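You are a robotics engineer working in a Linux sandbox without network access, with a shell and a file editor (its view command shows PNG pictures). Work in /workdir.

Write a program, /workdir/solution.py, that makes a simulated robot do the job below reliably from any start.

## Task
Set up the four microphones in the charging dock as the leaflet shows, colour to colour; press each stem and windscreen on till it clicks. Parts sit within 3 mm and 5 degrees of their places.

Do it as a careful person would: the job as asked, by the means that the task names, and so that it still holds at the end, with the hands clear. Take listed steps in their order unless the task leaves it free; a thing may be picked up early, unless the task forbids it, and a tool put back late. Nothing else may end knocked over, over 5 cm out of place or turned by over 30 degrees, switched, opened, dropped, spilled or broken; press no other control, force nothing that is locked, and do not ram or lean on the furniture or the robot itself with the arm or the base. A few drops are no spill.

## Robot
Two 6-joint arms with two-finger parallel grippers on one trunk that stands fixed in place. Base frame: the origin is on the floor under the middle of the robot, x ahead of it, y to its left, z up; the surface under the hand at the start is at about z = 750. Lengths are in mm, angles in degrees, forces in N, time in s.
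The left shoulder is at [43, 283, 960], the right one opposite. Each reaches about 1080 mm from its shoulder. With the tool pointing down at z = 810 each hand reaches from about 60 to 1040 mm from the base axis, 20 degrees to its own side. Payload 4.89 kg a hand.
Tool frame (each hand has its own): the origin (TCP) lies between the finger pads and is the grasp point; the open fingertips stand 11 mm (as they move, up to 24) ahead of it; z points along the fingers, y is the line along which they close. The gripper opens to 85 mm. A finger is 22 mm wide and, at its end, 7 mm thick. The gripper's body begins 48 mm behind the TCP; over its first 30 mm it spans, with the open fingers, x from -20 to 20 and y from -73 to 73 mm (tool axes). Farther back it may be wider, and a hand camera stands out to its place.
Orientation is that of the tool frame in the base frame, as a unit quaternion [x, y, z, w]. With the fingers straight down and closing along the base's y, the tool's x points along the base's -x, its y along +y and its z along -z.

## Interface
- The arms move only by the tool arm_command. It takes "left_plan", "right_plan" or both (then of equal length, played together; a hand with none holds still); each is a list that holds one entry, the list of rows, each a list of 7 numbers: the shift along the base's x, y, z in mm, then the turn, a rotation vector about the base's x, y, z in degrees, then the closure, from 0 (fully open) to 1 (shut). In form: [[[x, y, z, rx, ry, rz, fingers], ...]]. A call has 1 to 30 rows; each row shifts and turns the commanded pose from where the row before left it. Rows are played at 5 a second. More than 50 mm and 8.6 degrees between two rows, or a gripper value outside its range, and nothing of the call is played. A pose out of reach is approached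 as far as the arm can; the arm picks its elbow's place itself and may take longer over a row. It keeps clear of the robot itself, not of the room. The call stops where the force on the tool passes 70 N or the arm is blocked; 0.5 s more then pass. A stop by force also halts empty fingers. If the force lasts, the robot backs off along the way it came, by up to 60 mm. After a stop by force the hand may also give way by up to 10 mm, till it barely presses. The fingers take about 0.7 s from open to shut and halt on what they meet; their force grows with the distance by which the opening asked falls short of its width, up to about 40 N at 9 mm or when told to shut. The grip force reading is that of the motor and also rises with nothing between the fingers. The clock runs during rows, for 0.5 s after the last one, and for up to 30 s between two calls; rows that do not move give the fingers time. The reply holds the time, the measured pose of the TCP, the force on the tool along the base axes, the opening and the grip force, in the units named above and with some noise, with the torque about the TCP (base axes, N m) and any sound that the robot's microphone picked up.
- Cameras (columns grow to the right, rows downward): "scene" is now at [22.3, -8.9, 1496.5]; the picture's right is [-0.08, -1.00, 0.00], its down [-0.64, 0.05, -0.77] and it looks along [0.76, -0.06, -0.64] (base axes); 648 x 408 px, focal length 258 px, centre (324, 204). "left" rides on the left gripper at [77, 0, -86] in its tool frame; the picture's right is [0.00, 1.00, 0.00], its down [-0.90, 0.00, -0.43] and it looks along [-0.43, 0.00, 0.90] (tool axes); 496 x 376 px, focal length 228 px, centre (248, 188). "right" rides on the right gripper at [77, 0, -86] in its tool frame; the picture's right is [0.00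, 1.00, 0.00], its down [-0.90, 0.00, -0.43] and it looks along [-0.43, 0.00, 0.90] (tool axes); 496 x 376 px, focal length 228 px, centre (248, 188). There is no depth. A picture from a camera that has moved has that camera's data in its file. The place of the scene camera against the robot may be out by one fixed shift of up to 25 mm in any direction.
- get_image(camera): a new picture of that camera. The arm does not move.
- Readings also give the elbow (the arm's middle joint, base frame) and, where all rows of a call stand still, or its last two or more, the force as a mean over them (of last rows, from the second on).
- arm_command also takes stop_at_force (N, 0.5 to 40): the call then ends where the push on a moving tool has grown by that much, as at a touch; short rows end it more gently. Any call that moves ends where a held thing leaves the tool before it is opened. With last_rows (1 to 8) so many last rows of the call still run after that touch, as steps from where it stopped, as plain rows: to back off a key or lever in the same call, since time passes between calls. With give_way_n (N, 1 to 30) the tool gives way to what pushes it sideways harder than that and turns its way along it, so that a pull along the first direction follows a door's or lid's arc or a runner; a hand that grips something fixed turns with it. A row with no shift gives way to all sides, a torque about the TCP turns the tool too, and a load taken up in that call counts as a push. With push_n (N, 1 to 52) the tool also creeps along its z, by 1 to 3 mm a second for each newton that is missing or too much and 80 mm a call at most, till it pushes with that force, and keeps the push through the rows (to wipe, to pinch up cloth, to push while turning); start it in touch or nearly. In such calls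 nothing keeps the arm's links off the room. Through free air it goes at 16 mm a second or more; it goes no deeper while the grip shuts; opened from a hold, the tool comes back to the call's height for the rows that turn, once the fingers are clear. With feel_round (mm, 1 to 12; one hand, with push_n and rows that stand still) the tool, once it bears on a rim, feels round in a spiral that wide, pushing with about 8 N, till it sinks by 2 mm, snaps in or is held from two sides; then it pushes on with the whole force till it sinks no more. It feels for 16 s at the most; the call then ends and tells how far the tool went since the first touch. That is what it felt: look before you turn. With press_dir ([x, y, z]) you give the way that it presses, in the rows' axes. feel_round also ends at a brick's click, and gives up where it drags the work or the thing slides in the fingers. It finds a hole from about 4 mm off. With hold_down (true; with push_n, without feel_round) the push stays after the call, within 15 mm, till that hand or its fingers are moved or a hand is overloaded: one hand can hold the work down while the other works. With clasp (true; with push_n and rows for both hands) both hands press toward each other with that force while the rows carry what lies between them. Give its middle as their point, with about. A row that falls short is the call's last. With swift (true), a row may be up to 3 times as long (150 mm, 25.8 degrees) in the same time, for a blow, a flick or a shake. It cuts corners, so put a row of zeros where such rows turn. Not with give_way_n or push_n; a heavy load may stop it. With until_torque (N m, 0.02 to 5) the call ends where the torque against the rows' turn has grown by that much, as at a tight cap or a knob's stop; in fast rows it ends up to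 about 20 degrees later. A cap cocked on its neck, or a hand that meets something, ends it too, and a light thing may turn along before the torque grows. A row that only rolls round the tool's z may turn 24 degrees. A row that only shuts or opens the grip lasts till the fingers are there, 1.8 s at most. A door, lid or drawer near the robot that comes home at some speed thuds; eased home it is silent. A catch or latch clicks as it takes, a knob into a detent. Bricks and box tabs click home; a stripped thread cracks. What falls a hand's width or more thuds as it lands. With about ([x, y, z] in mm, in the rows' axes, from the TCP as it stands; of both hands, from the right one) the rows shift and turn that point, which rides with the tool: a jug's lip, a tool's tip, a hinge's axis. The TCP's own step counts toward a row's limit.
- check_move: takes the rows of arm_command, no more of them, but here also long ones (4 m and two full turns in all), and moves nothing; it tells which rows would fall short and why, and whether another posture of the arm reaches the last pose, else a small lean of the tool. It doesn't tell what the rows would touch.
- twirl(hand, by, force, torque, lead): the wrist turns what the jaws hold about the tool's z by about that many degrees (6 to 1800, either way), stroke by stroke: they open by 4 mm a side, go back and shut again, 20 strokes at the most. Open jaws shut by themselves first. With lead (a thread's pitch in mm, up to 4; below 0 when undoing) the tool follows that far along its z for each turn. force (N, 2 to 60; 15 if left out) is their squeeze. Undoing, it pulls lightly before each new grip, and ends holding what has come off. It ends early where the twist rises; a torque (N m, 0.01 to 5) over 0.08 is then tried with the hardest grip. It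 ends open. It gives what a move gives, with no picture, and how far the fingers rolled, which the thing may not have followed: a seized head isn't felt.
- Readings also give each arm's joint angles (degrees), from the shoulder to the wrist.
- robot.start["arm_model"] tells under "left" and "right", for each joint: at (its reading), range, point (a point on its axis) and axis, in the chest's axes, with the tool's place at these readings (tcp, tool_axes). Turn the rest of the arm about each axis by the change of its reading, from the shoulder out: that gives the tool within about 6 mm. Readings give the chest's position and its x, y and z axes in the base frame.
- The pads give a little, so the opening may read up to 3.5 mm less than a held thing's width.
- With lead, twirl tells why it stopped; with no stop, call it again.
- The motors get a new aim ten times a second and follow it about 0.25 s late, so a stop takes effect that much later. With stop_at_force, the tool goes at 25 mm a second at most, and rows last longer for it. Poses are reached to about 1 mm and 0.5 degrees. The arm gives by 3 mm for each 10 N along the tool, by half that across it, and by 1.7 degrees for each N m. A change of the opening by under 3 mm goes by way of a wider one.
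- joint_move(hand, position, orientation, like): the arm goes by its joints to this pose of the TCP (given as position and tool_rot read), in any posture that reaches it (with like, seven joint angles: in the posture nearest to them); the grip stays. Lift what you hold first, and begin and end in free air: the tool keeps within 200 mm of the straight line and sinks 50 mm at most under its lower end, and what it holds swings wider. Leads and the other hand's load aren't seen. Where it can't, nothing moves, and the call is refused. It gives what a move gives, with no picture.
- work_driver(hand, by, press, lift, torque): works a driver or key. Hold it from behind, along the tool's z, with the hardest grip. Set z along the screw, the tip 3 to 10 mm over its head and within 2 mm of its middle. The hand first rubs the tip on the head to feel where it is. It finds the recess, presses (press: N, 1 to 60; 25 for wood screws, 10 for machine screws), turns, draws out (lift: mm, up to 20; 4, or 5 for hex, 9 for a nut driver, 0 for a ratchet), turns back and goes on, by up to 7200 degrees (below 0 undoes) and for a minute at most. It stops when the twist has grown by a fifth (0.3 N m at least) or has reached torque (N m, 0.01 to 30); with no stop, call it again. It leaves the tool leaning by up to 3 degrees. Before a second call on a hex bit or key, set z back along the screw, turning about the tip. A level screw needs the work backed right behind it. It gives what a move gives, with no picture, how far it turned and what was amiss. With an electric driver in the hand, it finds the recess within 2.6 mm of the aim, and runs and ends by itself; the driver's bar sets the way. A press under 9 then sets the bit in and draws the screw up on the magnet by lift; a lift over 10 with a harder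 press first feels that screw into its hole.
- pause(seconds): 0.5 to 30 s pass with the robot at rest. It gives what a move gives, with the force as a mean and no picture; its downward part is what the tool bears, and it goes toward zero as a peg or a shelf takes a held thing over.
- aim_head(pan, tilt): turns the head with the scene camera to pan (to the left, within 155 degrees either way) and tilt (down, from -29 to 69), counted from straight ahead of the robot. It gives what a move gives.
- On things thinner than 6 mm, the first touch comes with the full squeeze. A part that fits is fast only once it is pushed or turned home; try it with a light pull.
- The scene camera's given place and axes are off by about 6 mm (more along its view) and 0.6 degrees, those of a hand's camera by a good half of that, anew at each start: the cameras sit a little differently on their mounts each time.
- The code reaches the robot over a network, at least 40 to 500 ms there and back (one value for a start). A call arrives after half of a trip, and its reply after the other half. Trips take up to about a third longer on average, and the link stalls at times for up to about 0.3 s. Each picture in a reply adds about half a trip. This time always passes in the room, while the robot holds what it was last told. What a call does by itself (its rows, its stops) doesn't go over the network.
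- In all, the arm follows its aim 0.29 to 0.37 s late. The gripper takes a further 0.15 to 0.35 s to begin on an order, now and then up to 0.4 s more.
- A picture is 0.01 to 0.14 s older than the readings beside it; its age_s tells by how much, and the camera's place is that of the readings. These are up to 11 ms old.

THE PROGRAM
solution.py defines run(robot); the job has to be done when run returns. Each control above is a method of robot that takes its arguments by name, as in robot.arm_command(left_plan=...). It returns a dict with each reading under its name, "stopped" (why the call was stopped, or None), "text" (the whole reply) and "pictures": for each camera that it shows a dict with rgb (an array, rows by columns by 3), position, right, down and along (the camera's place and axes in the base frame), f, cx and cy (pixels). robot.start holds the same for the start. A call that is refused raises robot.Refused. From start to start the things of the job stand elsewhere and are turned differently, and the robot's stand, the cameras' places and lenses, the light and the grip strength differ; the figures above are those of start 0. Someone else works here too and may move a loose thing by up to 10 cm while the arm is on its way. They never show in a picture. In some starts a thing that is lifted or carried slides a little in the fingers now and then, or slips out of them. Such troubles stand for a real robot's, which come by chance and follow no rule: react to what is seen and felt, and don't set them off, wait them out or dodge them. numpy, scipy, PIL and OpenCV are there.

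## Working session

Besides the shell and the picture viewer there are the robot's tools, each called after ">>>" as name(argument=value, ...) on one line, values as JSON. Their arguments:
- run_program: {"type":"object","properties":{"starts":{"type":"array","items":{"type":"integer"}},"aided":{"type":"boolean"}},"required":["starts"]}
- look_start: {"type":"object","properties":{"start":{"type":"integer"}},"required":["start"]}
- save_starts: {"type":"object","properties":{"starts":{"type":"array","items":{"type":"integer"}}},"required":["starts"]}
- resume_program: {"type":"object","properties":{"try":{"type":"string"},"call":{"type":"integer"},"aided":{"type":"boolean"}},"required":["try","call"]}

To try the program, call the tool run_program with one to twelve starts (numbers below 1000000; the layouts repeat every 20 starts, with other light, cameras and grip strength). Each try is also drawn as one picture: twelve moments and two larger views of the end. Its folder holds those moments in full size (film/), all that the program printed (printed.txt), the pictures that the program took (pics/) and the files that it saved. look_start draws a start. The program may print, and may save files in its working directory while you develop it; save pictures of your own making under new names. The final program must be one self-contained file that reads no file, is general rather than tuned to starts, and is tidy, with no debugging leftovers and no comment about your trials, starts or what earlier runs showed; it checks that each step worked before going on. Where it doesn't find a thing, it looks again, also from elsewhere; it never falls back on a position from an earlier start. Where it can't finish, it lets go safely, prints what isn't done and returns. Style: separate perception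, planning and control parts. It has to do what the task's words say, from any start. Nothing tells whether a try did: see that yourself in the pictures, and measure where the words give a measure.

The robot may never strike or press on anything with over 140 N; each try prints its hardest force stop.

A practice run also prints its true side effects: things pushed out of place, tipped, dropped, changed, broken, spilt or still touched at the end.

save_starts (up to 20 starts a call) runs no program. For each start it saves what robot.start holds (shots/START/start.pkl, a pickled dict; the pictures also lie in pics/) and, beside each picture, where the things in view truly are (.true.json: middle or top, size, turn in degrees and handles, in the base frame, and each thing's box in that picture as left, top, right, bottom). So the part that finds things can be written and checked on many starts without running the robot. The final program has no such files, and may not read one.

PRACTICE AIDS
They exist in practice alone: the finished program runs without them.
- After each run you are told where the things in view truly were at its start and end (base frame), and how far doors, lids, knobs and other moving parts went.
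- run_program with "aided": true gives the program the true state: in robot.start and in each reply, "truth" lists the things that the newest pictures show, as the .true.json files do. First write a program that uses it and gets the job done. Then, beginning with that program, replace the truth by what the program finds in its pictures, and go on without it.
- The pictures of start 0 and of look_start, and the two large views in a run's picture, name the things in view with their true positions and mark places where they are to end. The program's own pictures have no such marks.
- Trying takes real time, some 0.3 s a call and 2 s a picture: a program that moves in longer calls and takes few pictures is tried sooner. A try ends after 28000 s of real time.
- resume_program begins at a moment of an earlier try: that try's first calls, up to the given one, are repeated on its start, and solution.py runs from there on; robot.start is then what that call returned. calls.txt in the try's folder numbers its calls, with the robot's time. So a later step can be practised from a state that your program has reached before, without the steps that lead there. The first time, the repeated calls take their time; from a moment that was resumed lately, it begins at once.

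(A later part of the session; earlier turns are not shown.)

```bash
cd /workdir && ls && wc -l src/*.py && cat build.sh && cat src/0_head.py src/1_perception.py
```

```text
__pycache__
build.sh
dev
pics
runs
shots
solution.py
src
start0
  130 src/0_head.py
  424 src/1_perception.py
  341 src/2_search.py
  581 src/3_planning.py
  100 src/4_control.py
  315 src/5_job.py
 1891 total
#!/bin/bash
cd /workdir; cat src/[0-9]_*.py > dev/lib.py
if [ "$1" = final ]; then cp dev/lib.py solution.py; else cat dev/lib.py dev/debug.py $1 > solution.py; fi
python3 -m py_compile solution.py
"""Set up four table microphones in their charging dock.

The leaflet's order is kept: bases, battery packs, stems, windscreens.
Lengths are in mm, angles in degrees, forces in N.  A pose is a 4 x 4 matrix
in the robot's base frame unless it is said to be in another one.
"""
import itertools
from dataclasses import dataclass
from functools import cached_property

import cv2
import numpy as np
from scipy.ndimage import distance_transform_edt, gaussian_filter, gaussian_filter1d, map_coordinates
from scipy.spatial import ConvexHull
from scipy.spatial.transform import Rotation

HANDS = ("left", "right")
COLOURS = ("red", "blue", "green", "yellow")
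KINDS = ("base", "battery", "stem", "windscreen")
UP = np.array([0.0, 0.0, 1.0])

# Sizes of the kit.
TABLE_Z = 750.0         # a first guess, measured anew on the dock
DOCK_HEIGHT = 22.0
BAY_PITCH = 73.0
BAY_DEPTH = 10.0
LABEL_X = -56.5         # the colour labels lie in front of the bays
BASE_HEIGHT = 34.0
SOCKET_X = -3.2
SLOT_X = 30.0
SLOT_DEPTH = 26.0
PLUG_LENGTH = 14.0
COLLAR_TOP = 151.0
STEM_LENGTH = 177.0
TRAY_HEIGHT = 20.0
TRAY_PLACES = (-117.0, -39.0, 39.0, 117.0)
LEAFLET_LEAN = 30.0
HEIGHTS = {"base": BASE_HEIGHT, "battery": 40.0, "stem": STEM_LENGTH, "windscreen": 40.0}
ROUND = ("stem", "windscreen")


# ============================================================== geometry

def pose_of(position=(0, 0, 0), yaw=0.0, pitch=0.0, roll=0.0):
    pose = np.eye(4)
    pose[:3, :3] = Rotation.from_euler("ZYX", [yaw, pitch, roll], degrees=True).as_matrix()
    pose[:3, 3] = position
    return pose


def twist_of(shift, turn):
    """The pose that a shift and a rotation vector (radians) lead to."""
    pose = pose_of(shift)
    pose[:3, :3] = Rotation.from_rotvec(turn).as_matrix()
    return pose


def shifted(pose, shift):
    return pose_of(shift) @ pose


def raised(pose, height):
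    return shifted(pose, height * UP)


def inverse(pose):
    return np.linalg.inv(pose)


def apply(pose, points):
    return np.asarray(points, float) @ pose[:3, :3].T + pose[:3, 3]


def apply_all(poses, points):
    """The same points under each of many poses."""
    return np.einsum("nij,pj->npi", poses[:, :3, :3], points) + poses[:, None, :3, 3]


def poses_of(positions, rotations):
    poses = np.tile(np.eye(4), (len(rotations), 1, 1))
    poses[:, :3, :3], poses[:, :3, 3] = rotations, positions
    return poses


def unit(vectors):
    return vectors / (np.linalg.norm(vectors, axis=-1, keepdims=True) + 1e-12)


def yaw_of(pose):
    return np.degrees(np.arctan2(pose[1, 0], pose[0, 0]))


def tilt_of(pose):
    return np.degrees(np.arccos(np.clip(pose[2, 2], -1, 1)))


def distance(a, b):
    return np.linalg.norm(a[:3, 3] - b[:3, 3])


def angle_between(a, b):
    return np.degrees(Rotation.from_matrix(a[:3, :3].T @ b[:3, :3]).magnitude())


FINGERS_DOWN = np.diag([-1.0, 1.0, -1.0, 1.0])


def tool_pose(position, yaw=0.0, lean=0.0):
    """Fingers down; with a lean they point partly the way the camera looks."""
    return pose_of(position, yaw, -lean) @ FINGERS_DOWN


def fingertip(opening):
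    """How far the fingertips stand ahead of the TCP at this opening."""
    return 24.0 - 13.0 * (np.clip(opening - 10.0, 0, None) / 75.0) ** 2.2


def box(xs, ys, zs):
    return np.array(list(itertools.product(xs, ys, zs)), float)


def disc(x, y, z, radius, corners=24):
    angle = np.arange(corners) * 2 * np.pi / corners
    return np.column_stack([x + radius * np.cos(angle), y + radius * np.sin(angle),
                            np.full(corners, float(z))])


def lathe(*profile):
    return np.vstack([disc(0, 0, z, radius) for radius, z in profile])


# ============================================================ perception
#
# A thing is a set of convex pieces.  Its pose is found by moving it until the
# pieces' outlines lie on edges of the right kind in one or more pictures.

HUES = {"red": (0.82, -0.39, -0.42), "blue": (-0.62, -0.14, 0.76),
        "green": (-0.50, 0.81, -0.31), "yellow": (0.58, 0.21, -0.79)}
CHANCE = 0.4            # how well a wrong outline may agree with the edges in a picture


class Piece:
    """A convex solid, or a print on a face.

    cue: what sets it off from its surroundings: a colour, "dark", "light",
    "any", or None where it only hides things.  facing: the normal of a print.
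    heights: the range of z in which its outline is to be trusted.  A curved
    piece is shaded at its outline, so that any edge there may be its own.
    """

    def __init__(self, corners, cue, facing=None, heights=(-np.inf, np.inf), curved=False):
        self.corners, self.cue, self.heights, self.curved = corners, cue, heights, curved
        self.facing = None if facing is None else np.array(facing, float)
        self.planes = None
        if facing is None:
            self.planes = np.unique(ConvexHull(corners).equations.round(4), axis=0)
        self.middle = (corners.min(0) + corners.max(0)) / 2
        self.radius = np.linalg.norm(corners - self.middle, axis=1).max()


def dock_pieces(colours):
    """Origin: on the top, amid the bays; x points from the labels to the bays."""
    pieces = []
    for index, colour in enumerate(colours):
        y = bay_offset(index)
        pieces.append(Piece(box((LABEL_X - 7.5, LABEL_X + 7.5), (y - 25, y + 25), [0.6]), colour, UP))
        pieces.append(Piece(box((-45.2, 45.2), (y - 26.1, y + 26.1), [-0.3]), "dark", UP))
    return pieces


def bay_offset(index):
    return (1.5 - index) * BAY_PITCH


def base_pieces(colour):
    """Origin: under the middle; x points from the button to the battery slot."""
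    top = BASE_HEIGHT
    button = np.vstack([disc(x, y, top + 0.6, 4.1, 16) for x in (-34.85, -21.15) for y in (-13.85, 13.85)])
    return [Piece(box((-43.6, 43.6), (-24.65, 24.65), (top - 3, top)), colour),
            Piece(box((-43.6, 43.6), (-24.65, 24.65), (0, top - 3)), None),
            Piece(button, "dark", UP),
            Piece(disc(-28, 0, top + 0.6, 3.7), "light", UP),
            Piece(disc(SOCKET_X, 0, top - 0.4, 5.8), "dark", UP),
            Piece(box((SLOT_X - 7.7, SLOT_X + 7.7), (-18.7, 18.7), [top - 0.4]), "dark", UP)]


def battery_pieces(_colour):
    """Origin: under the middle; the label looks toward -x."""
    across = (-17.4, 17.4)
    body = np.vstack([box((-6.2, 6.2), across, (0, 40)), box((-6.8, 6.8), across, (2, 38))])
    pieces = [Piece(body, "any"), Piece(box((-6.2, 6.2), across, [40.05]), "any", UP)]
    for side in (-1, 1):
        pieces.append(Piece(box([6.25 * side], across, (30, 40)), "dark", (side, 0, 0)))
    return pieces


def stem_pieces(colour):
    """Origin: the tip of the plug."""
    return [Piece(lathe((7.7, PLUG_LENGTH), (7.7, 42.9), (5.4, 47.7)), colour, curved=True),
            Piece(lathe((5.6, 139.7), (7.4, 143.5), (7.4, COLLAR_TOP + 0.4)), colour,
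                  heights=(0, 147), curved=True),
            Piece(lathe((3.7, 47), (3.7, 140)), "any", heights=(52, 135), curved=True),
            Piece(lathe((5.6, COLLAR_TOP), (5.6, 173.1), (3.8, STEM_LENGTH)), "any",
                  heights=(156, np.inf), curved=True)]


def windscreen_pieces(colour):
    """Origin: the middle of the opening underneath."""
    foam = lathe((12, 0), (13.5, 2), (14, 6), (14, 26), (13.3, 32), (10.7, 37), (6, 40.4))
    return [Piece(foam, colour, curved=True), Piece(disc(0, 0, -0.05, 6.3), "dark", -UP)]


PIECES = {"base": base_pieces, "battery": battery_pieces,
          "stem": stem_pieces, "windscreen": windscreen_pieces}


def gripper_pieces(opening):
    """What the hand hides from its own camera, in the tool frame."""
    half, tip = opening / 2, fingertip(opening)
    pieces = [Piece(box((-22, 22), (-45, 45), (-80, -46)), None)]
    for side in (-1, 1):
        finger = np.vstack([box((-12, 12), side * np.array([half - 1, half + 8.5]), [tip + 1.5]),
                            box((-12, 12), side * np.array([half - 1, half + 16]), [tip - 22, tip - 40])])
        linkage = np.vstack([box((-16, 16), side * np.array([half, half + 26]), [tip - 38]),
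                             box((-21, 21), side * np.array([4, 76]), [-52, -80])])
        pieces += [Piece(finger, None), Piece(linkage, None)]
    return pieces


@dataclass(eq=False)
class Thing:
    kind: str
    colour: str
    pose: np.ndarray
    pieces: list = None
    done: bool = False

    def __post_init__(self):
        if self.pieces is None:
            self.pieces = PIECES[self.kind](self.colour)

    def __str__(self):
        return f"{self.colour} {self.kind}" if self.colour else self.kind

    def at(self, pose):
        return Thing(self.kind, self.colour, pose, self.pieces)

    @property
    def middle(self):
        return apply(self.pose, (0, 0, HEIGHTS[self.kind] / 2))


def stated_pose(picture):
    axes = np.column_stack([picture["right"], picture["down"], picture["along"]])
    pose = pose_of(picture["position"])
    pose[:3, :3] = Rotation.from_matrix(axes).as_matrix()
    return pose


class Camera:
    """A hand camera's mount in the tool frame: as stated, and as calibrated."""

    def __init__(self, picture, tool):
        self.stated = inverse(tool) @ stated_pose(picture)
        self.mount = self.stated.copy()


class View:
    """One picture of a hand camera, freed of its colour cast."""

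    def __init__(self, picture, camera, opening):
        self.camera = camera
        self.tool = stated_pose(picture) @ inverse(camera.stated)
        self.gripper = Thing("gripper", None, self.tool, gripper_pieces(opening))
        self.focal = picture["f"]
        self.centre = np.array([picture["cx"], picture["cy"]]) - 0.5
        rgb = np.asarray(picture["rgb"], np.float32)
        self.size = np.array(rgb.shape[1::-1])
        grey = rgb.mean(2)
        plain = (grey > 40) & (grey < 230) & (np.ptp(rgb, axis=2) < 0.35 * grey)
        if plain.sum() > 500:
            rgb = rgb / np.median(rgb[plain] / grey[plain, None], axis=0)
        self.rgb = rgb
        self.cues = {colour: rgb @ np.float32(hue) for colour, hue in HUES.items()}
        self.cues["light"] = rgb.mean(2)
        self.cues["dark"] = -self.cues["light"]
        self.masks, self.fields = {}, {}

    @property
    def pose(self):
        return self.tool @ self.camera.mount

    def local(self, points):
        pose = self.pose
        return (points - pose[:3, 3]) @ pose[:3, :3]

    def project(self, points):
        local = self.local(points)
        return self.centre + self.focal * local[..., :2] / np.maximum(local[..., 2:], 1.0)

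    def inside(self, pixels, border=4):
        return ((pixels >= border) & (pixels <= self.size - 1 - border)).all(-1)

    def on_level(self, pixels, z):
        """Where the rays through these pixels meet the level z."""
        pose = self.pose
        flat = (np.asarray(pixels, float) - self.centre) / self.focal
        rays = flat @ pose[:3, :2].T + pose[:3, 2]
        return pose[:3, 3] + rays * (z - pose[2, 3]) / np.minimum(rays[..., 2:], -1e-3)

    def sample(self, image, pixels):
        """An image's values at these pixels; beyond its border, those of the border."""
        spots = np.rint(pixels).astype(int).clip(0, self.size - 1)
        return image[spots[..., 1], spots[..., 0]]

    def mask(self, colour, faint=False):
        """Where the picture has this colour."""
        if (colour, faint) not in self.masks:
            smooth = cv2.GaussianBlur(self.rgb, (0, 0), 0.7)
            grey = smooth.mean(2)
            chroma = np.linalg.norm(smooth - grey[..., None], axis=2)
            purity, strength = (0.82, 0.5) if faint else (0.88, 1.0)
            self.masks[colour, faint] = ((smooth @ np.float32(HUES[colour]) > purity * chroma)
                                         & (chroma > strength * (0.2 * grey + 3)))
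        return self.masks[colour, faint]

    def cover(self, things, cue=None, margin=0):
        """Where the things' pieces lie in the picture: all of them, or those with one cue."""
        covered = np.zeros(self.size[::-1], np.uint8)
        for thing in things:
            for piece in thing.pieces:
                corners = apply(thing.pose, piece.corners)
                if cue in (None, piece.cue) and self.local(corners)[:, 2].min() > 15:
                    ring = cv2.convexHull(np.rint(self.project(corners)).astype(np.int32))
                    cv2.fillConvexPoly(covered, ring, 1)
        return cv2.dilate(covered, np.ones((2 * margin + 1,) * 2, np.uint8)) > 0

    @cached_property
    def open_to_view(self):
        """Where the picture shows the room: off its border and off the gripper."""
        free = np.zeros(self.size[::-1], bool)
        free[2:-2, 2:-2] = True
        return free & ~self.cover([self.gripper])

    @cached_property
    def lines(self):
        """The two ends of each short, straight edge in the picture."""
        grey = np.clip(255 * (self.cues["light"].clip(0) / 255) ** 0.7, 0, 255).astype(np.uint8)
        lines = cv2.createLineSegmentDetector(scale=1.0).detect(grey)[0]
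        lines = np.zeros((0, 2, 2)) if lines is None else lines.reshape(-1, 2, 2)
        lengths = np.linalg.norm(lines[:, 1] - lines[:, 0], axis=1)
        return lines[self.sample(self.open_to_view, lines.mean(1)) & (lengths > 11) & (lengths < 60)]

    def on_edge(self, points):
        """For many straight rows of points: how much better than by chance each runs along an edge."""
        pixels = self.project(points)
        along = unit(pixels[:, -1] - pixels[:, 0]) @ (1, 1j)
        agreement = -(self.sample(self.field("any", 1.5), pixels).mean(1) * along.conj() ** 2).real
        return agreement.clip(0) - CHANCE * self.sample(self.open_to_view, pixels).mean(1)

    def field(self, cue, blur):
        """The edges' normals as complex numbers of up to unit length; for "any", their squares."""
        if (cue, blur) not in self.fields:
            layers = self.rgb if cue == "any" else self.cues[cue][..., None]
            down, right = np.gradient(gaussian_filter(layers, (blur, blur, 0)), axis=(0, 1))
            slopes = right + 1j * down
            power = (np.abs(slopes) ** 2).mean(2) + (4 / blur) ** 2
            normals = (slopes ** 2).mean(2) / power if cue == "any" else -slopes[..., 0] / np.sqrt(power)
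            self.fields[cue, blur] = normals * self.open_to_view
        return self.fields[cue, blur]


def patches(mask, least=12):
    """The pixels of each connected patch of a mask."""
    count, labels, stats, _ = cv2.connectedComponentsWithStats(mask.astype(np.uint8), connectivity=4)
    return [np.argwhere(labels == index)[:, ::-1].astype(float)
            for index in range(1, count) if stats[index, cv2.CC_STAT_AREA] >= least]


def outline(view, piece, pose, spacing=1.5):
    """Points on a piece's outline, in its own frame, and their normals in the picture."""
    nothing = np.zeros((0, 3)), np.zeros((0, 2))
    corners = apply(pose, piece.corners)
    if view.local(corners)[:, 2].min() < 15:
        return nothing
    if piece.facing is not None:
        if unit(view.pose[:3, 3] - corners.mean(0)) @ pose[:3, :3] @ piece.facing < 0.2:
            return nothing
    pixels = view.project(corners)
    ring = cv2.convexHull(pixels.astype(np.float32), returnPoints=False)[:, 0]
    sides = pixels[np.roll(ring, -1)] - pixels[ring]
    lengths = np.linalg.norm(sides, axis=1)
    ends = np.cumsum(lengths)
    marks = np.arange(spacing / 2, ends[-1], max(spacing, ends[-1] / 400))
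    side = np.searchsorted(ends, marks)
    rest = ((ends[side] - marks) / lengths[side])[:, None]
    points = piece.corners[ring][side] * rest + piece.corners[np.roll(ring, -1)][side] * (1 - rest)
    normals = (sides[side] / lengths[side, None])[:, ::-1] * (1, -1)
    trusted = (points[:, 2] >= piece.heights[0]) & (points[:, 2] <= piece.heights[1])
    return points[trusted], normals[trusted]


def hidden(eye, points, things, skip=None):
    """Which of the points lie behind a solid piece of one of the things."""
    result = np.zeros(len(points), bool)
    rays = points - eye
    lengths = np.linalg.norm(rays, axis=1)
    rays = rays / lengths[:, None]
    for thing in things:
        origin = (eye - thing.pose[:3, 3]) @ thing.pose[:3, :3]
        local = rays @ thing.pose[:3, :3]
        for piece in thing.pieces:
            if piece.planes is None or piece is skip:
                continue
            gap = piece.middle - origin
            near = np.flatnonzero(gap @ gap - (local @ gap) ** 2 < piece.radius ** 2)
            if len(near) == 0:
                continue
            slope = local[near] @ piece.planes[:, :3].T
            slope[np.abs(slope) < 1e-9] = 1e-9
            crossing = -(piece.planes[:, :3] @ origin + piece.planes[:, 3]) / slope
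            enter = np.where(slope < 0, crossing, 0).max(1).clip(0)
            leave = np.where(slope > 0, crossing, np.inf).min(1)
            result[near] |= np.minimum(leave, lengths[near] - 1.5) > enter + 0.5
    return result


def nearest_edges(view, pixels, normals, cue, reach):
    """How far along each normal the best edge lies, and whether there is one."""
    steps = np.arange(-reach - 2, reach + 2.01, 0.5)
    spots = pixels[:, None] + steps[None, :, None] * normals[:, None]
    layers = view.rgb.transpose(2, 0, 1) if cue == "any" else [view.cues[cue]]
    profiles = [map_coordinates(layer, [spots[..., 1], spots[..., 0]], order=1, mode="nearest")
                for layer in layers]
    drops = -2 * gaussian_filter1d(profiles, 1.2, axis=2, order=1)
    drop = np.sqrt((drops ** 2).mean(0)) if cue == "any" else drops[0]
    peak = np.zeros_like(drop, bool)
    peak[:, 3:-3] = (drop[:, 3:-3] >= drop[:, 2:-4]) & (drop[:, 3:-3] >= drop[:, 4:-2])
    merit = np.sqrt(np.clip(drop, 0, None)) * peak * np.exp(-0.5 * (steps / reach) ** 2)
    best = merit.argmax(1).clip(1, len(steps) - 2)
    rows = np.arange(len(best))
    before, here, after = (drop[rows, best + k] for k in (-1, 0, 1))
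    fine = 0.5 * (before - after) / np.minimum(before - 2 * here + after, -1e-6)
    return steps[best] + 0.5 * fine.clip(-1, 1), peak[rows, best] & (here > 2.5)


@dataclass
class Match:
    """The visible outline of a thing in one view, and the edges found near it."""
    view: View
    points: np.ndarray      # in the thing's frame
    normals: np.ndarray
    edges: np.ndarray       # pixels
    found: np.ndarray
    coloured: np.ndarray

    def misses(self, pose):
        return ((self.view.project(apply(pose, self.points)) - self.edges) * self.normals).sum(1)


def match(view, thing, others, reach):
    eye = view.pose[:3, 3]
    rows = [(np.zeros((0, 3)), np.zeros((0, 2)), np.zeros((0, 2)), np.zeros(0, bool), np.zeros(0, bool))]
    for piece in thing.pieces:
        if piece.cue is None:
            continue
        points, normals = outline(view, piece, thing.pose)
        placed = apply(thing.pose, points)
        pixels = view.project(placed)
        seen = view.inside(pixels) & ~hidden(eye, placed, [thing], skip=piece)
        if seen.any():
            points, normals, pixels = points[seen], normals[seen], pixels[seen]
            cue = "any" if piece.curved and reach < 3 else piece.cue
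            offsets, found = nearest_edges(view, pixels, normals, cue, reach)
            edges = pixels + offsets[:, None] * normals
            if piece.cue in HUES:
                inset = 2.5 if piece.curved else 1.5
                found &= view.sample(view.mask(piece.cue, faint=True), edges - inset * normals)
            rows.append((points, normals, edges, found, np.full(len(points), piece.cue in HUES)))
    columns = [np.concatenate(column) for column in zip(*rows)]
    clear = ~hidden(eye, apply(thing.pose, columns[0]), [view.gripper, *others])
    return Match(view, *(column[clear] for column in columns))


@dataclass
class Fit:
    pose: np.ndarray
    support: float          # the share of the visible outline that lies on an edge
    count: int              # how many points of the outline are visible

    def good(self, support=0.6, count=25):
        return self.support >= support and self.count >= count


UPRIGHT = (30, 30, 0.3, 0.1, 0.1, 20)      # how far x, y, z and the turns about them may be off
WIDE, NARROW = (9, 6, 4, 2.5, 2, 2), (4, 2.5, 2, 2)
MOUNT_DOUBT = (4, 4, 6, 0.5, 0.5, 0.5)
EDGE_NOISE = 1.0


def stiffness(doubt):
    return 1 / np.concatenate([doubt[:3], np.radians(doubt[3:])]) ** 2


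def fit(thing, views, others=(), doubt=UPRIGHT, reaches=NARROW, frame=None, calibrate=False):
    """Move a thing onto the edges in the views.

    doubt: how far its pose may be off along and about the axes of frame (by
    default the base axes at the thing).  With calibrate, the mount of the
    views' camera is corrected along with it.
    """
    frame = pose_of(thing.pose[:3, 3]) if frame is None else frame
    others = [other for other in others if other.pieces is not thing.pieces]
    camera, pose = views[0].camera, thing.pose
    prior = stiffness(doubt)
    if calibrate:
        prior = np.concatenate([prior, stiffness(MOUNT_DOUBT)])
    moved = np.zeros(len(prior))
    for reach in reaches:
        matches = [match(view, thing.at(pose), others, reach) for view in views]
        for _ in range(3):
            hessian, gradient = np.diag(prior), prior * moved
            for pairs in matches:
                misses = pairs.misses(pose)
                weights = pairs.found / (1 + (misses / (0.25 * reach)) ** 2) / EDGE_NOISE ** 2
                slopes = miss_slopes(pairs, pose, frame)[:, :len(prior)]
                hessian = hessian + slopes.T @ (weights[:, None] * slopes)
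                gradient = gradient + slopes.T @ (weights * misses)
            step = -np.linalg.solve(hessian, gradient)
            moved += step
            step_pose = twist_of(step[:3], step[3:6])
            pose = frame @ step_pose @ inverse(frame) @ pose
            frame = shifted(frame, frame[:3, :3] @ step[:3])
            if calibrate:
                camera.mount = camera.mount @ twist_of(step[6:9], step[9:])
    hits = np.concatenate([pairs.found & (np.abs(pairs.misses(pose)) < 0.9) for pairs in matches])
    coloured = np.concatenate([pairs.coloured for pairs in matches])
    support = hits.mean() if len(hits) else 0.0
    if any(piece.cue in HUES for piece in thing.pieces):
        support = min(support, hits[coloured].mean() + 0.25) if coloured.sum() >= 12 else 0.0
    return Fit(pose, support, len(hits))


def miss_slopes(pairs, pose, frame):
    """How each miss changes as the thing moves in frame, and as the camera moves on its mount."""
    view = pairs.view
    points = apply(pose, pairs.points)
    local = view.local(points)
    depth = local[:, 2:]
    pull = view.focal / depth * np.column_stack(
        [pairs.normals, -(pairs.normals * local[:, :2] / depth).sum(1)])
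    in_frame = pull @ view.pose[:3, :3].T @ frame[:3, :3]
    lever = apply(inverse(frame), points)
    return np.hstack([in_frame, np.cross(lever, in_frame), -pull, -np.cross(local, pull)])
```

```bash
cd /workdir && cat src/2_search.py
```

```text
def footprint(view, patch, z):
    """Middle, long side, short side and long side's yaw of a patch that lies on the level z."""
    middle, (a, b), angle = cv2.minAreaRect(view.on_level(patch, z)[:, :2].astype(np.float32))
    return np.array(middle), max(a, b), min(a, b), angle if a > b else angle + 90


def find_dock(view):
    """The dock, known by four labels of different colours in an even row."""
    z = TABLE_Z + DOCK_HEIGHT
    labels = {}
    for colour in COLOURS:
        shapes = [footprint(view, patch, z) for patch in patches(view.mask(colour))]
        labels[colour] = [middle for middle, long, short, _ in shapes if 38 < long < 60 and 7 < short < 23]
    best = None
    for middles in itertools.product(*labels.values()):
        middles = np.array(middles)
        order = np.argsort(-middles[:, 1])
        across = unit(middles[order[0]] - middles[order[-1]])
        expected = middles.mean(0) + np.outer(bay_offset(np.arange(4)), across)
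        if np.abs(middles[order] - expected).max() > 10:
            continue
        pose = pose_of([*middles.mean(0), z], np.degrees(np.arctan2(-across[0], across[1])))
        colours = [COLOURS[index] for index in order]
        dock = Thing("dock", None, pose @ pose_of((-LABEL_X, 0, 0)), dock_pieces(colours))
        result = fit(dock, [view], doubt=(30, 30, 15, 0.1, 0.1, 10), reaches=WIDE)
        if result.good(0.5) and (best is None or result.support > best[0]):
            best = result.support, dock.at(result.pose), colours
    return best and best[1:]


def find_leaflet(views, dock):
    """The middle of the leaflet's lower edge: the long, straight line behind the dock."""
    poses = np.array([dock.pose @ pose_of((x, 0, -DOCK_HEIGHT), yaw)
                      for x in np.arange(158, 250, 1.5) for yaw in np.arange(-12, 12.1, 0.5)])
    lines = apply_all(poses, box([0], np.linspace(-190, 190, 40), [0]))
    return poses[sum(view.on_edge(lines) for view in views).argmax()] @ pose_of(pitch=LEAFLET_LEAN)


def turns(yaws, pitches, rolls):
    return Rotation.from_euler("ZYX", box(yaws, pitches, rolls), degrees=True).as_matrix()


# The attitudes in which a coloured part is tried, and the points of it that may be amid a patch.
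ATTITUDES = {"base": turns(np.arange(0, 360, 12), np.arange(-90, 91, 15), np.arange(-100, 101, 20)),
             "stem": turns(np.arange(0, 360, 4), np.arange(0, 181, 3), [0]),
             "windscreen": turns(np.arange(0, 360, 20), np.arange(0, 181, 15), [0])}
ANCHORS = {"base": [(0, 0, 34), (0, 25, 33), (0, -25, 33)],
           "stem": [(0, 0, 30), (0, 0, 146)], "windscreen": [(0, 0, 20)]}
# The least support, and the least count of outline points, at which a find is believed.
CONVINCING = {"base": (0.7, 300), "battery": (0.72, 200), "stem": (0.72, 250), "windscreen": (0.75, 85)}
# The long edges of a battery, each along the y of its frame: across its face, and down its sides.
BATTERY_EDGES = ([pose_of((-6.2, 0, z)) for z in (0, 30, 40)]
                 + [pose_of((6.2, y, 20), roll=90) for y in (-17.4, 17.4)])
# Points on each evenly shaded part of it, with the normal there.
ACROSS = np.linspace(-13, 13, 6)
BATTERY_FACES = [face for side in (-1, 1) for face in (
    (box([7 * side], ACROSS, (33, 37)), (side, 0, 0)),
    (box([7 * side], ACROSS, (12, 15, 18, 26)), (side, 0, 0)),
    (box((-3.5, 3.5), [18 * side], ACROSS + 23), (0, side, 0)),
    (box((-3.5, 3.5), ACROSS, [20 + 20 * side]), (0, 0, side)))]


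def colour_spots(views, colour, known, table):
    """Points at which two or more views show a patch of this colour that no known thing explains."""
    centres, depths = [], []
    for view in views:
        shapes = patches(view.mask(colour) & ~view.cover(known, colour, 2), 8)
        hulls = [cv2.convexHull(shape.astype(np.int32)) for shape in shapes]
        filled = cv2.drawContours(np.zeros(view.size[::-1], np.uint8), hulls, -1, 1, cv2.FILLED)
        centres.append([(shape.min(0) + shape.max(0)) / 2 for shape in shapes])
        depths.append((distance_transform_edt(filled) - 1.0).clip(-1, None) * view.open_to_view)
    spots = []
    for index, view in enumerate(views):
        for centre in centres[index]:
            ray = view.on_level(centre, table + np.arange(2.0, 250.0)[:, None])
            votes = np.array([other.sample(depth, other.project(ray)) for other, depth in zip(views, depths)])
            votes[index] = 0
            best = gaussian_filter1d((np.sign(votes) * np.sqrt(np.abs(votes))).sum(0), 2).argmax()
            if votes[:, best].max() > 0 and all(np.linalg.norm(spot - ray[best]) > 8 for spot in spots):
                spots.append(ray[best])
    return np.reshape(spots, (-1, 3))


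def colour_guesses(kind, spots):
    """Poses that put a coloured piece of a part on one of the spots."""
    attitudes = ATTITUDES[kind]
    return np.reshape([poses_of(spot - attitudes @ anchor, attitudes)
                       for spot in spots for anchor in ANCHORS[kind]], (-1, 4, 4))


def raised_edges(views, table, vacant):
    """The two ends of each straight edge of a battery's size that stands off the table and the known things."""
    heights, slopes = box(table + np.arange(0.0, 100.0, 3.0), np.arange(-15.0, 16.0, 3.0), [0]).T[:2]
    levels = heights[:, None] + np.outer(slopes, (-1, 1))
    edges = []
    for view in views:
        ends = view.on_level(view.lines[:, None], levels[..., None])
        votes = np.full(ends.shape[:2], -np.inf)
        fitting = np.abs(np.linalg.norm(ends[..., 1, :] - ends[..., 0, :], axis=2) - 33) < 11
        points = np.linspace(ends[fitting][:, 0], ends[fitting][:, 1], 7, axis=1)[:, 1:-1]
        votes[fitting] = sum(other.on_edge(points) for other in views if other is not view)
        best = (votes - 0.01 * np.abs(slopes)).argmax(1)
        edges.append(ends[np.arange(len(ends)), best][votes.max(1) > 0.3])
    edges = np.concatenate(edges)
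    return edges[vacant(edges.mean(1))]


def battery_guesses(edges):
    """Poses that put one of a battery's edges on one of the given edges."""
    edges = np.concatenate([edges, edges[:, ::-1]])
    along = unit(edges[:, 1] - edges[:, 0])
    across = unit(np.cross(along, UP))
    frames = poses_of(edges.mean(1), np.stack([across, along, np.cross(across, along)], axis=2))
    attitudes = [pose_of(pitch=pitch) @ inverse(edge) for pitch in range(0, 360, 15) for edge in BATTERY_EDGES]
    return (frames[:, None] @ np.array(attitudes)).reshape(-1, 4, 4)


def label_contrasts(views, poses):
    """For many poses of a battery: how many times lighter its label looks than its band."""
    total, weight = np.zeros(len(poses)), np.full(len(poses), 1e-6)
    for view, side in itertools.product(views, (-1, 1)):
        points = apply_all(poses, box([6.2 * side], np.linspace(-13, 13, 5), (35, 26, 14)))
        pixels = view.project(points)
        greys = np.log(view.sample(view.cues["light"], pixels).clip(0) + 3).reshape(-1, 5, 3)
        contrast = np.sort(greys[..., 1:].max(2) - greys[..., 0], axis=1)[:, 1].clip(-1, 1.2)
        facing = (unit(view.pose[:3, 3] - points[:, 6]) * side * poses[:, :3, 0]).sum(1)
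        share = (facing - 0.2).clip(0) * view.sample(view.open_to_view, pixels).all(1)
        total, weight = total + share * contrast, weight + share
    return np.exp(total / np.maximum(weight, 0.15))


def blemish(views, battery, others):
    """How far the faces of a supposed battery are from even shades of grey."""
    misses = [np.ones(1)]
    for view, (points, normal) in itertools.product(views, BATTERY_FACES):
        eye, points = view.pose[:3, 3], apply(battery.pose, points)
        pixels = view.project(points)
        pixels = pixels[view.sample(view.open_to_view, pixels) & ~hidden(eye, points, others)]
        if len(pixels) >= 4 and unit(eye - points.mean(0)) @ battery.pose[:3, :3] @ normal > 0.3:
            shades = np.log(view.sample(view.rgb, pixels).clip(0) + 8)
            misses.append(np.abs(shades - np.median(shades)).mean(1).clip(0, 0.5))
    return np.concatenate(misses).mean()


COMPASS = disc(0, 0, 0, 1, 12)[:, :2]


def rough_merits(views, thing, poses, blur):
    """For many poses at once: how much of the outline runs along edges, whatever may hide it."""
    merits = np.zeros(len(poses))
    for piece in thing.pieces:
        if piece.cue is None or piece.radius < 9:
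            continue
        corners = apply_all(poses, piece.corners[::3 if len(piece.corners) > 16 else 1])
        for view in views:
            pixels = view.project(corners)
            ring = np.take_along_axis(pixels, (pixels @ COMPASS.T).argmax(1)[..., None], axis=1)
            sides = np.roll(ring, -1, axis=1) - ring
            normals = sides[..., 1] - 1j * sides[..., 0]
            if piece.cue == "any":
                normals = normals ** 2 / (np.abs(normals) + 1e-9)
            found = np.mean([view.sample(view.field(piece.cue, blur), ring + share * sides)
                             for share in (0.15, 0.5, 0.85)], axis=0)
            chance = CHANCE * view.sample(view.open_to_view, ring + sides / 2) * np.abs(normals)
            merit = ((found * normals.conj()).real - chance).sum(1) * view.local(corners[:, 0])[:, 2] / view.focal
            if piece.facing is not None:
                merit *= (unit(view.pose[:3, 3] - corners[:, 0]) * (poses[:, :3, :3] @ piece.facing)).sum(1) > 0.1
            merits += merit
    return merits


def best_few(thing, poses, merits, count, apart=10.0):
    """The poses of most merit, no two of them alike."""
    marks = [(0, 0, 0), (0, 0, HEIGHTS[thing.kind])] + [(40, 0, 0)] * (thing.kind == "base")
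    order = np.argsort(-merits)[:3000]
    placed = apply_all(poses[order], np.array(marks, float))
    chosen = []
    while len(order) and len(chosen) < count:
        chosen.append(order[0])
        unlike = np.linalg.norm(placed - placed[0], axis=2).max(1) > apart
        order, placed = order[unlike], placed[unlike]
    return poses[chosen]


def climb(views, thing, poses, count):
    """Pick the likeliest of the guessed poses and nudge them uphill."""
    blurs = (1.5, 1.5, 1.0) if thing.kind == "battery" else (3.0, 2.0, 1.5)
    merits = np.concatenate([rough_merits(views, thing, poses[first:first + 4000], blurs[0])
                             for first in range(0, len(poses), 4000)])
    poses = best_few(thing, poses, merits, 5 * count)
    middle = pose_of((0, 0, HEIGHTS[thing.kind] / 2))
    random = np.random.default_rng(0)
    for blur, size in zip(blurs, (2.5, 1.6, 1.0)):
        steps = size * random.normal(size=(60, 6)) * np.linspace(0, 1.3, 60)[:, None]
        nudges = poses_of(steps[:, :3], Rotation.from_rotvec(steps[:, 3:] / max(30, middle[2, 3])).as_matrix())
        trials = poses[:, None] @ middle @ nudges @ inverse(middle)
        merits = rough_merits(views, thing, trials.reshape(-1, 4, 4), blur).reshape(len(poses), -1)
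        poses = trials[np.arange(len(poses)), merits.argmax(1)]
    merits = merits.max(1)
    return best_few(thing, poses, merits, count)


def lowest_point(thing):
    feet = [piece.corners for piece in thing.pieces if piece.facing is None] + [np.zeros((1, 3))]
    return apply(thing.pose, np.vstack(feet))[:, 2].min()


def at_rest(thing, table, up):
    """The pose nearest to a thing's in which this axis of it points up, and whether it is on a known level."""
    turn = Rotation.align_vectors([UP], [thing.pose[:3, :3] @ up])[0].as_rotvec()
    about = pose_of(thing.middle)
    pose = about @ twist_of((0, 0, 0), turn) @ inverse(about) @ thing.pose
    gaps = table + np.array([0, TRAY_HEIGHT + 2 * (thing.kind == "stem")]) - lowest_point(thing.at(pose))
    gap = gaps[np.abs(gaps).argmin()]
    return (raised(pose, gap), True) if abs(gap) < 7 else (pose, False)


def settle(thing, views, scene):
    """Fit a guess freely; prefer a pose at rest, and most of all an upright one, if it does as well."""
    free = fit(thing, views, scene.solids, (10, 10, 10, 20, 20, 20), (5, 4, 2.5, 2, 2), pose_of(thing.middle))
    up = free.pose[2, :3]
    if thing.kind in ROUND:
        nearest = unit(up * (1, 1, 0) if abs(up[2]) < 0.7 else up * (0, 0, 1))
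    else:
        nearest = unit(up * (np.abs(up) == np.abs(up).max()))
    upright = nearest[2] > 0.5
    options = [(nearest, 0.15 if upright else 0.1)] + [(UP, 0.15)] * (thing.kind == "windscreen" and not upright)
    results = [free]
    for axis, bonus in options if free.support > 0.3 else ():
        pose, level = at_rest(thing.at(free.pose), scene.table, axis)
        result = fit(thing.at(pose), views, scene.solids, (5, 5, 0.3 if level else 5, 0.1, 0.1, 10))
        results.append(Fit(result.pose, result.support + (bonus if level else 0.03), result.count))
    if not scene.may_lean(thing.at(free.pose)):
        free.support -= 0.15
    return max(results, key=lambda result: result.support)


def overlap(a, b):
    """Whether one thing reaches well into another."""
    axis = np.outer(np.linspace(3, HEIGHTS[a.kind] - 3, 9), UP)
    points = np.column_stack([apply(inverse(b.pose) @ a.pose, axis), np.ones(len(axis))])
    return any(piece.planes is not None and (points @ piece.planes.T).max(1).min() < -1 for piece in b.pieces)


def search(kind, colour, views, scene, target):
    """The unknown parts of one kind and colour that the views show round the target, the surest first."""
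    def nearby(points):
        return scene.on_table(points) & (np.linalg.norm(points[:, :2] - target[:2], axis=1) < SEARCH_RADIUS)

    def vacant(points):
        return nearby(points) & (scene.room(points) > 4)

    def plausible(poses):
        foot, middle, top = apply_all(poses, np.outer([0, 0.5, 1], HEIGHTS[kind] * UP)).transpose(1, 0, 2)
        lowest = np.minimum(foot[:, 2], top[:, 2]) - scene.table
        poses, middle = poses[(lowest > -8) & (lowest < 75)], middle[(lowest > -8) & (lowest < 75)]
        poses = poses[vacant(middle)]
        return poses[label_contrasts(views, poses) > 1.4] if kind == "battery" else poses

    if kind == "battery":
        poses = plausible(battery_guesses(raised_edges(views, scene.table, vacant)))
    else:
        spots = colour_spots(views, colour, [scene.dock, *scene.parts], scene.table)
        poses = plausible(colour_guesses(kind, spots[nearby(spots)]))
    if len(poses) == 0:
        return []
    thing = Thing(kind, colour, np.eye(4))
    poses = climb(views, thing, poses, 12 if kind == "battery" else 5)
    results = [settle(thing.at(pose), views, scene) for pose in poses]
    found = []
    for result in sorted(results, key=lambda result: (0.45 - result.support) * result.count):
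        part = Thing(kind, colour, result.pose)
        if not (result.good(*CONVINCING[kind]) and len(plausible(part.pose[None]))):
            continue
        if kind == "battery" and (label_contrasts(views, part.pose[None])[0] < 1.9
                                  or blemish(views, part, scene.solids) > 0.18):
            continue
        if not any(overlap(part, other) for other in scene.parts + found):
            found.append(part)
    return found


STEADY = (3, 3, 0.3, 0.2, 0.2, 3)       # the doubt about a part that has not been disturbed,
ASKEW = (8, 8, 3, 4, 4, 8)              # about one that may have been,
SEATED = (2, 2, 3, 0.3, 0.3, 3)         # about one that may be in its seat,
HELD = (0.6, 1, 1.5, 0.5, 1, 0.3)       # and about each guess at one between the pads
SWINGS = {"base": (0, -3, 3, -6, 6), "battery": (0, -3, 3, -6, 6),
          "stem": (0, -2, 2, -4, 4), "windscreen": (0,)}
SEARCH_RADIUS = 270.0


def find_again(part, view, others):
    """A part that is most likely where it was last seen, but may have been nudged."""
    first = fit(part, [view], others, STEADY)
    if first.support > 0.75:
        return first
    second = fit(part, [view], others, ASKEW, WIDE)
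    return second if second.support > first.support + 0.15 else first


def find_held(part, view, others):
    """A part between the fingers; it may have slid down, or swung about the line of the grip."""
    pads = pose_of(apply(view.tool, (0, 0, 12)), yaw_of(view.tool @ pose_of(yaw=90)) - 90)
    best, most = None, -np.inf
    for drop, swing in itertools.product(range(-4, 25, 4), SWINGS[part.kind]):
        guess = pads @ pose_of((0, 0, -drop), pitch=swing) @ inverse(pads) @ part.pose
        result = fit(part.at(guess), [view], others, HELD, frame=pads)
        merit = result.count * (result.support - 0.5) - 5 * (drop != 0) - 1.5 * abs(swing)
        if merit > most and result.good(0.35):
            best, most = result, merit
    return best


def review(scene, views):
    """Check the known things against the views, and forget the parts that are gone."""
    result = fit(scene.dock, views, scene.parts, STEADY)
    if result.count > 400 and result.support < 0.4:
        found = next(filter(None, map(find_dock, views)), None)
        if found:
            scene.move_dock(fit(found[0], views, doubt=(10, 10, 0.5, 0.1, 0.1, 5)).pose)
    for part in list(scene.parts):
        result = fit(part, views, scene.solids, STEADY)
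        if result.count > 150 and result.support < (0.3 if part.done else 0.55):
            scene.parts.remove(part)
        elif not part.done and result.good(0.75) and distance(result.pose, part.pose) > 2:
            part.pose = result.pose


def discover(scene, views, target):
    """Look for the missing parts in their seats, and then round the target."""
    for kind, colour in itertools.product(KINDS, COLOURS):
        if scene.due(kind, colour) and (kind, None if kind == "battery" else colour) in scene.missing():
            part = Thing(kind, None if kind == "battery" else colour, scene.seat(kind, colour))
            result = fit(part, views, scene.parts, SEATED, WIDE)
            if result.good(0.75, 100):
                scene.parts.append(part.at(result.pose))
    for kind, colour in dict.fromkeys(scene.missing()):
        found = search(kind, colour, views, scene, target)
        scene.parts += found[:scene.missing().count((kind, colour))]
```

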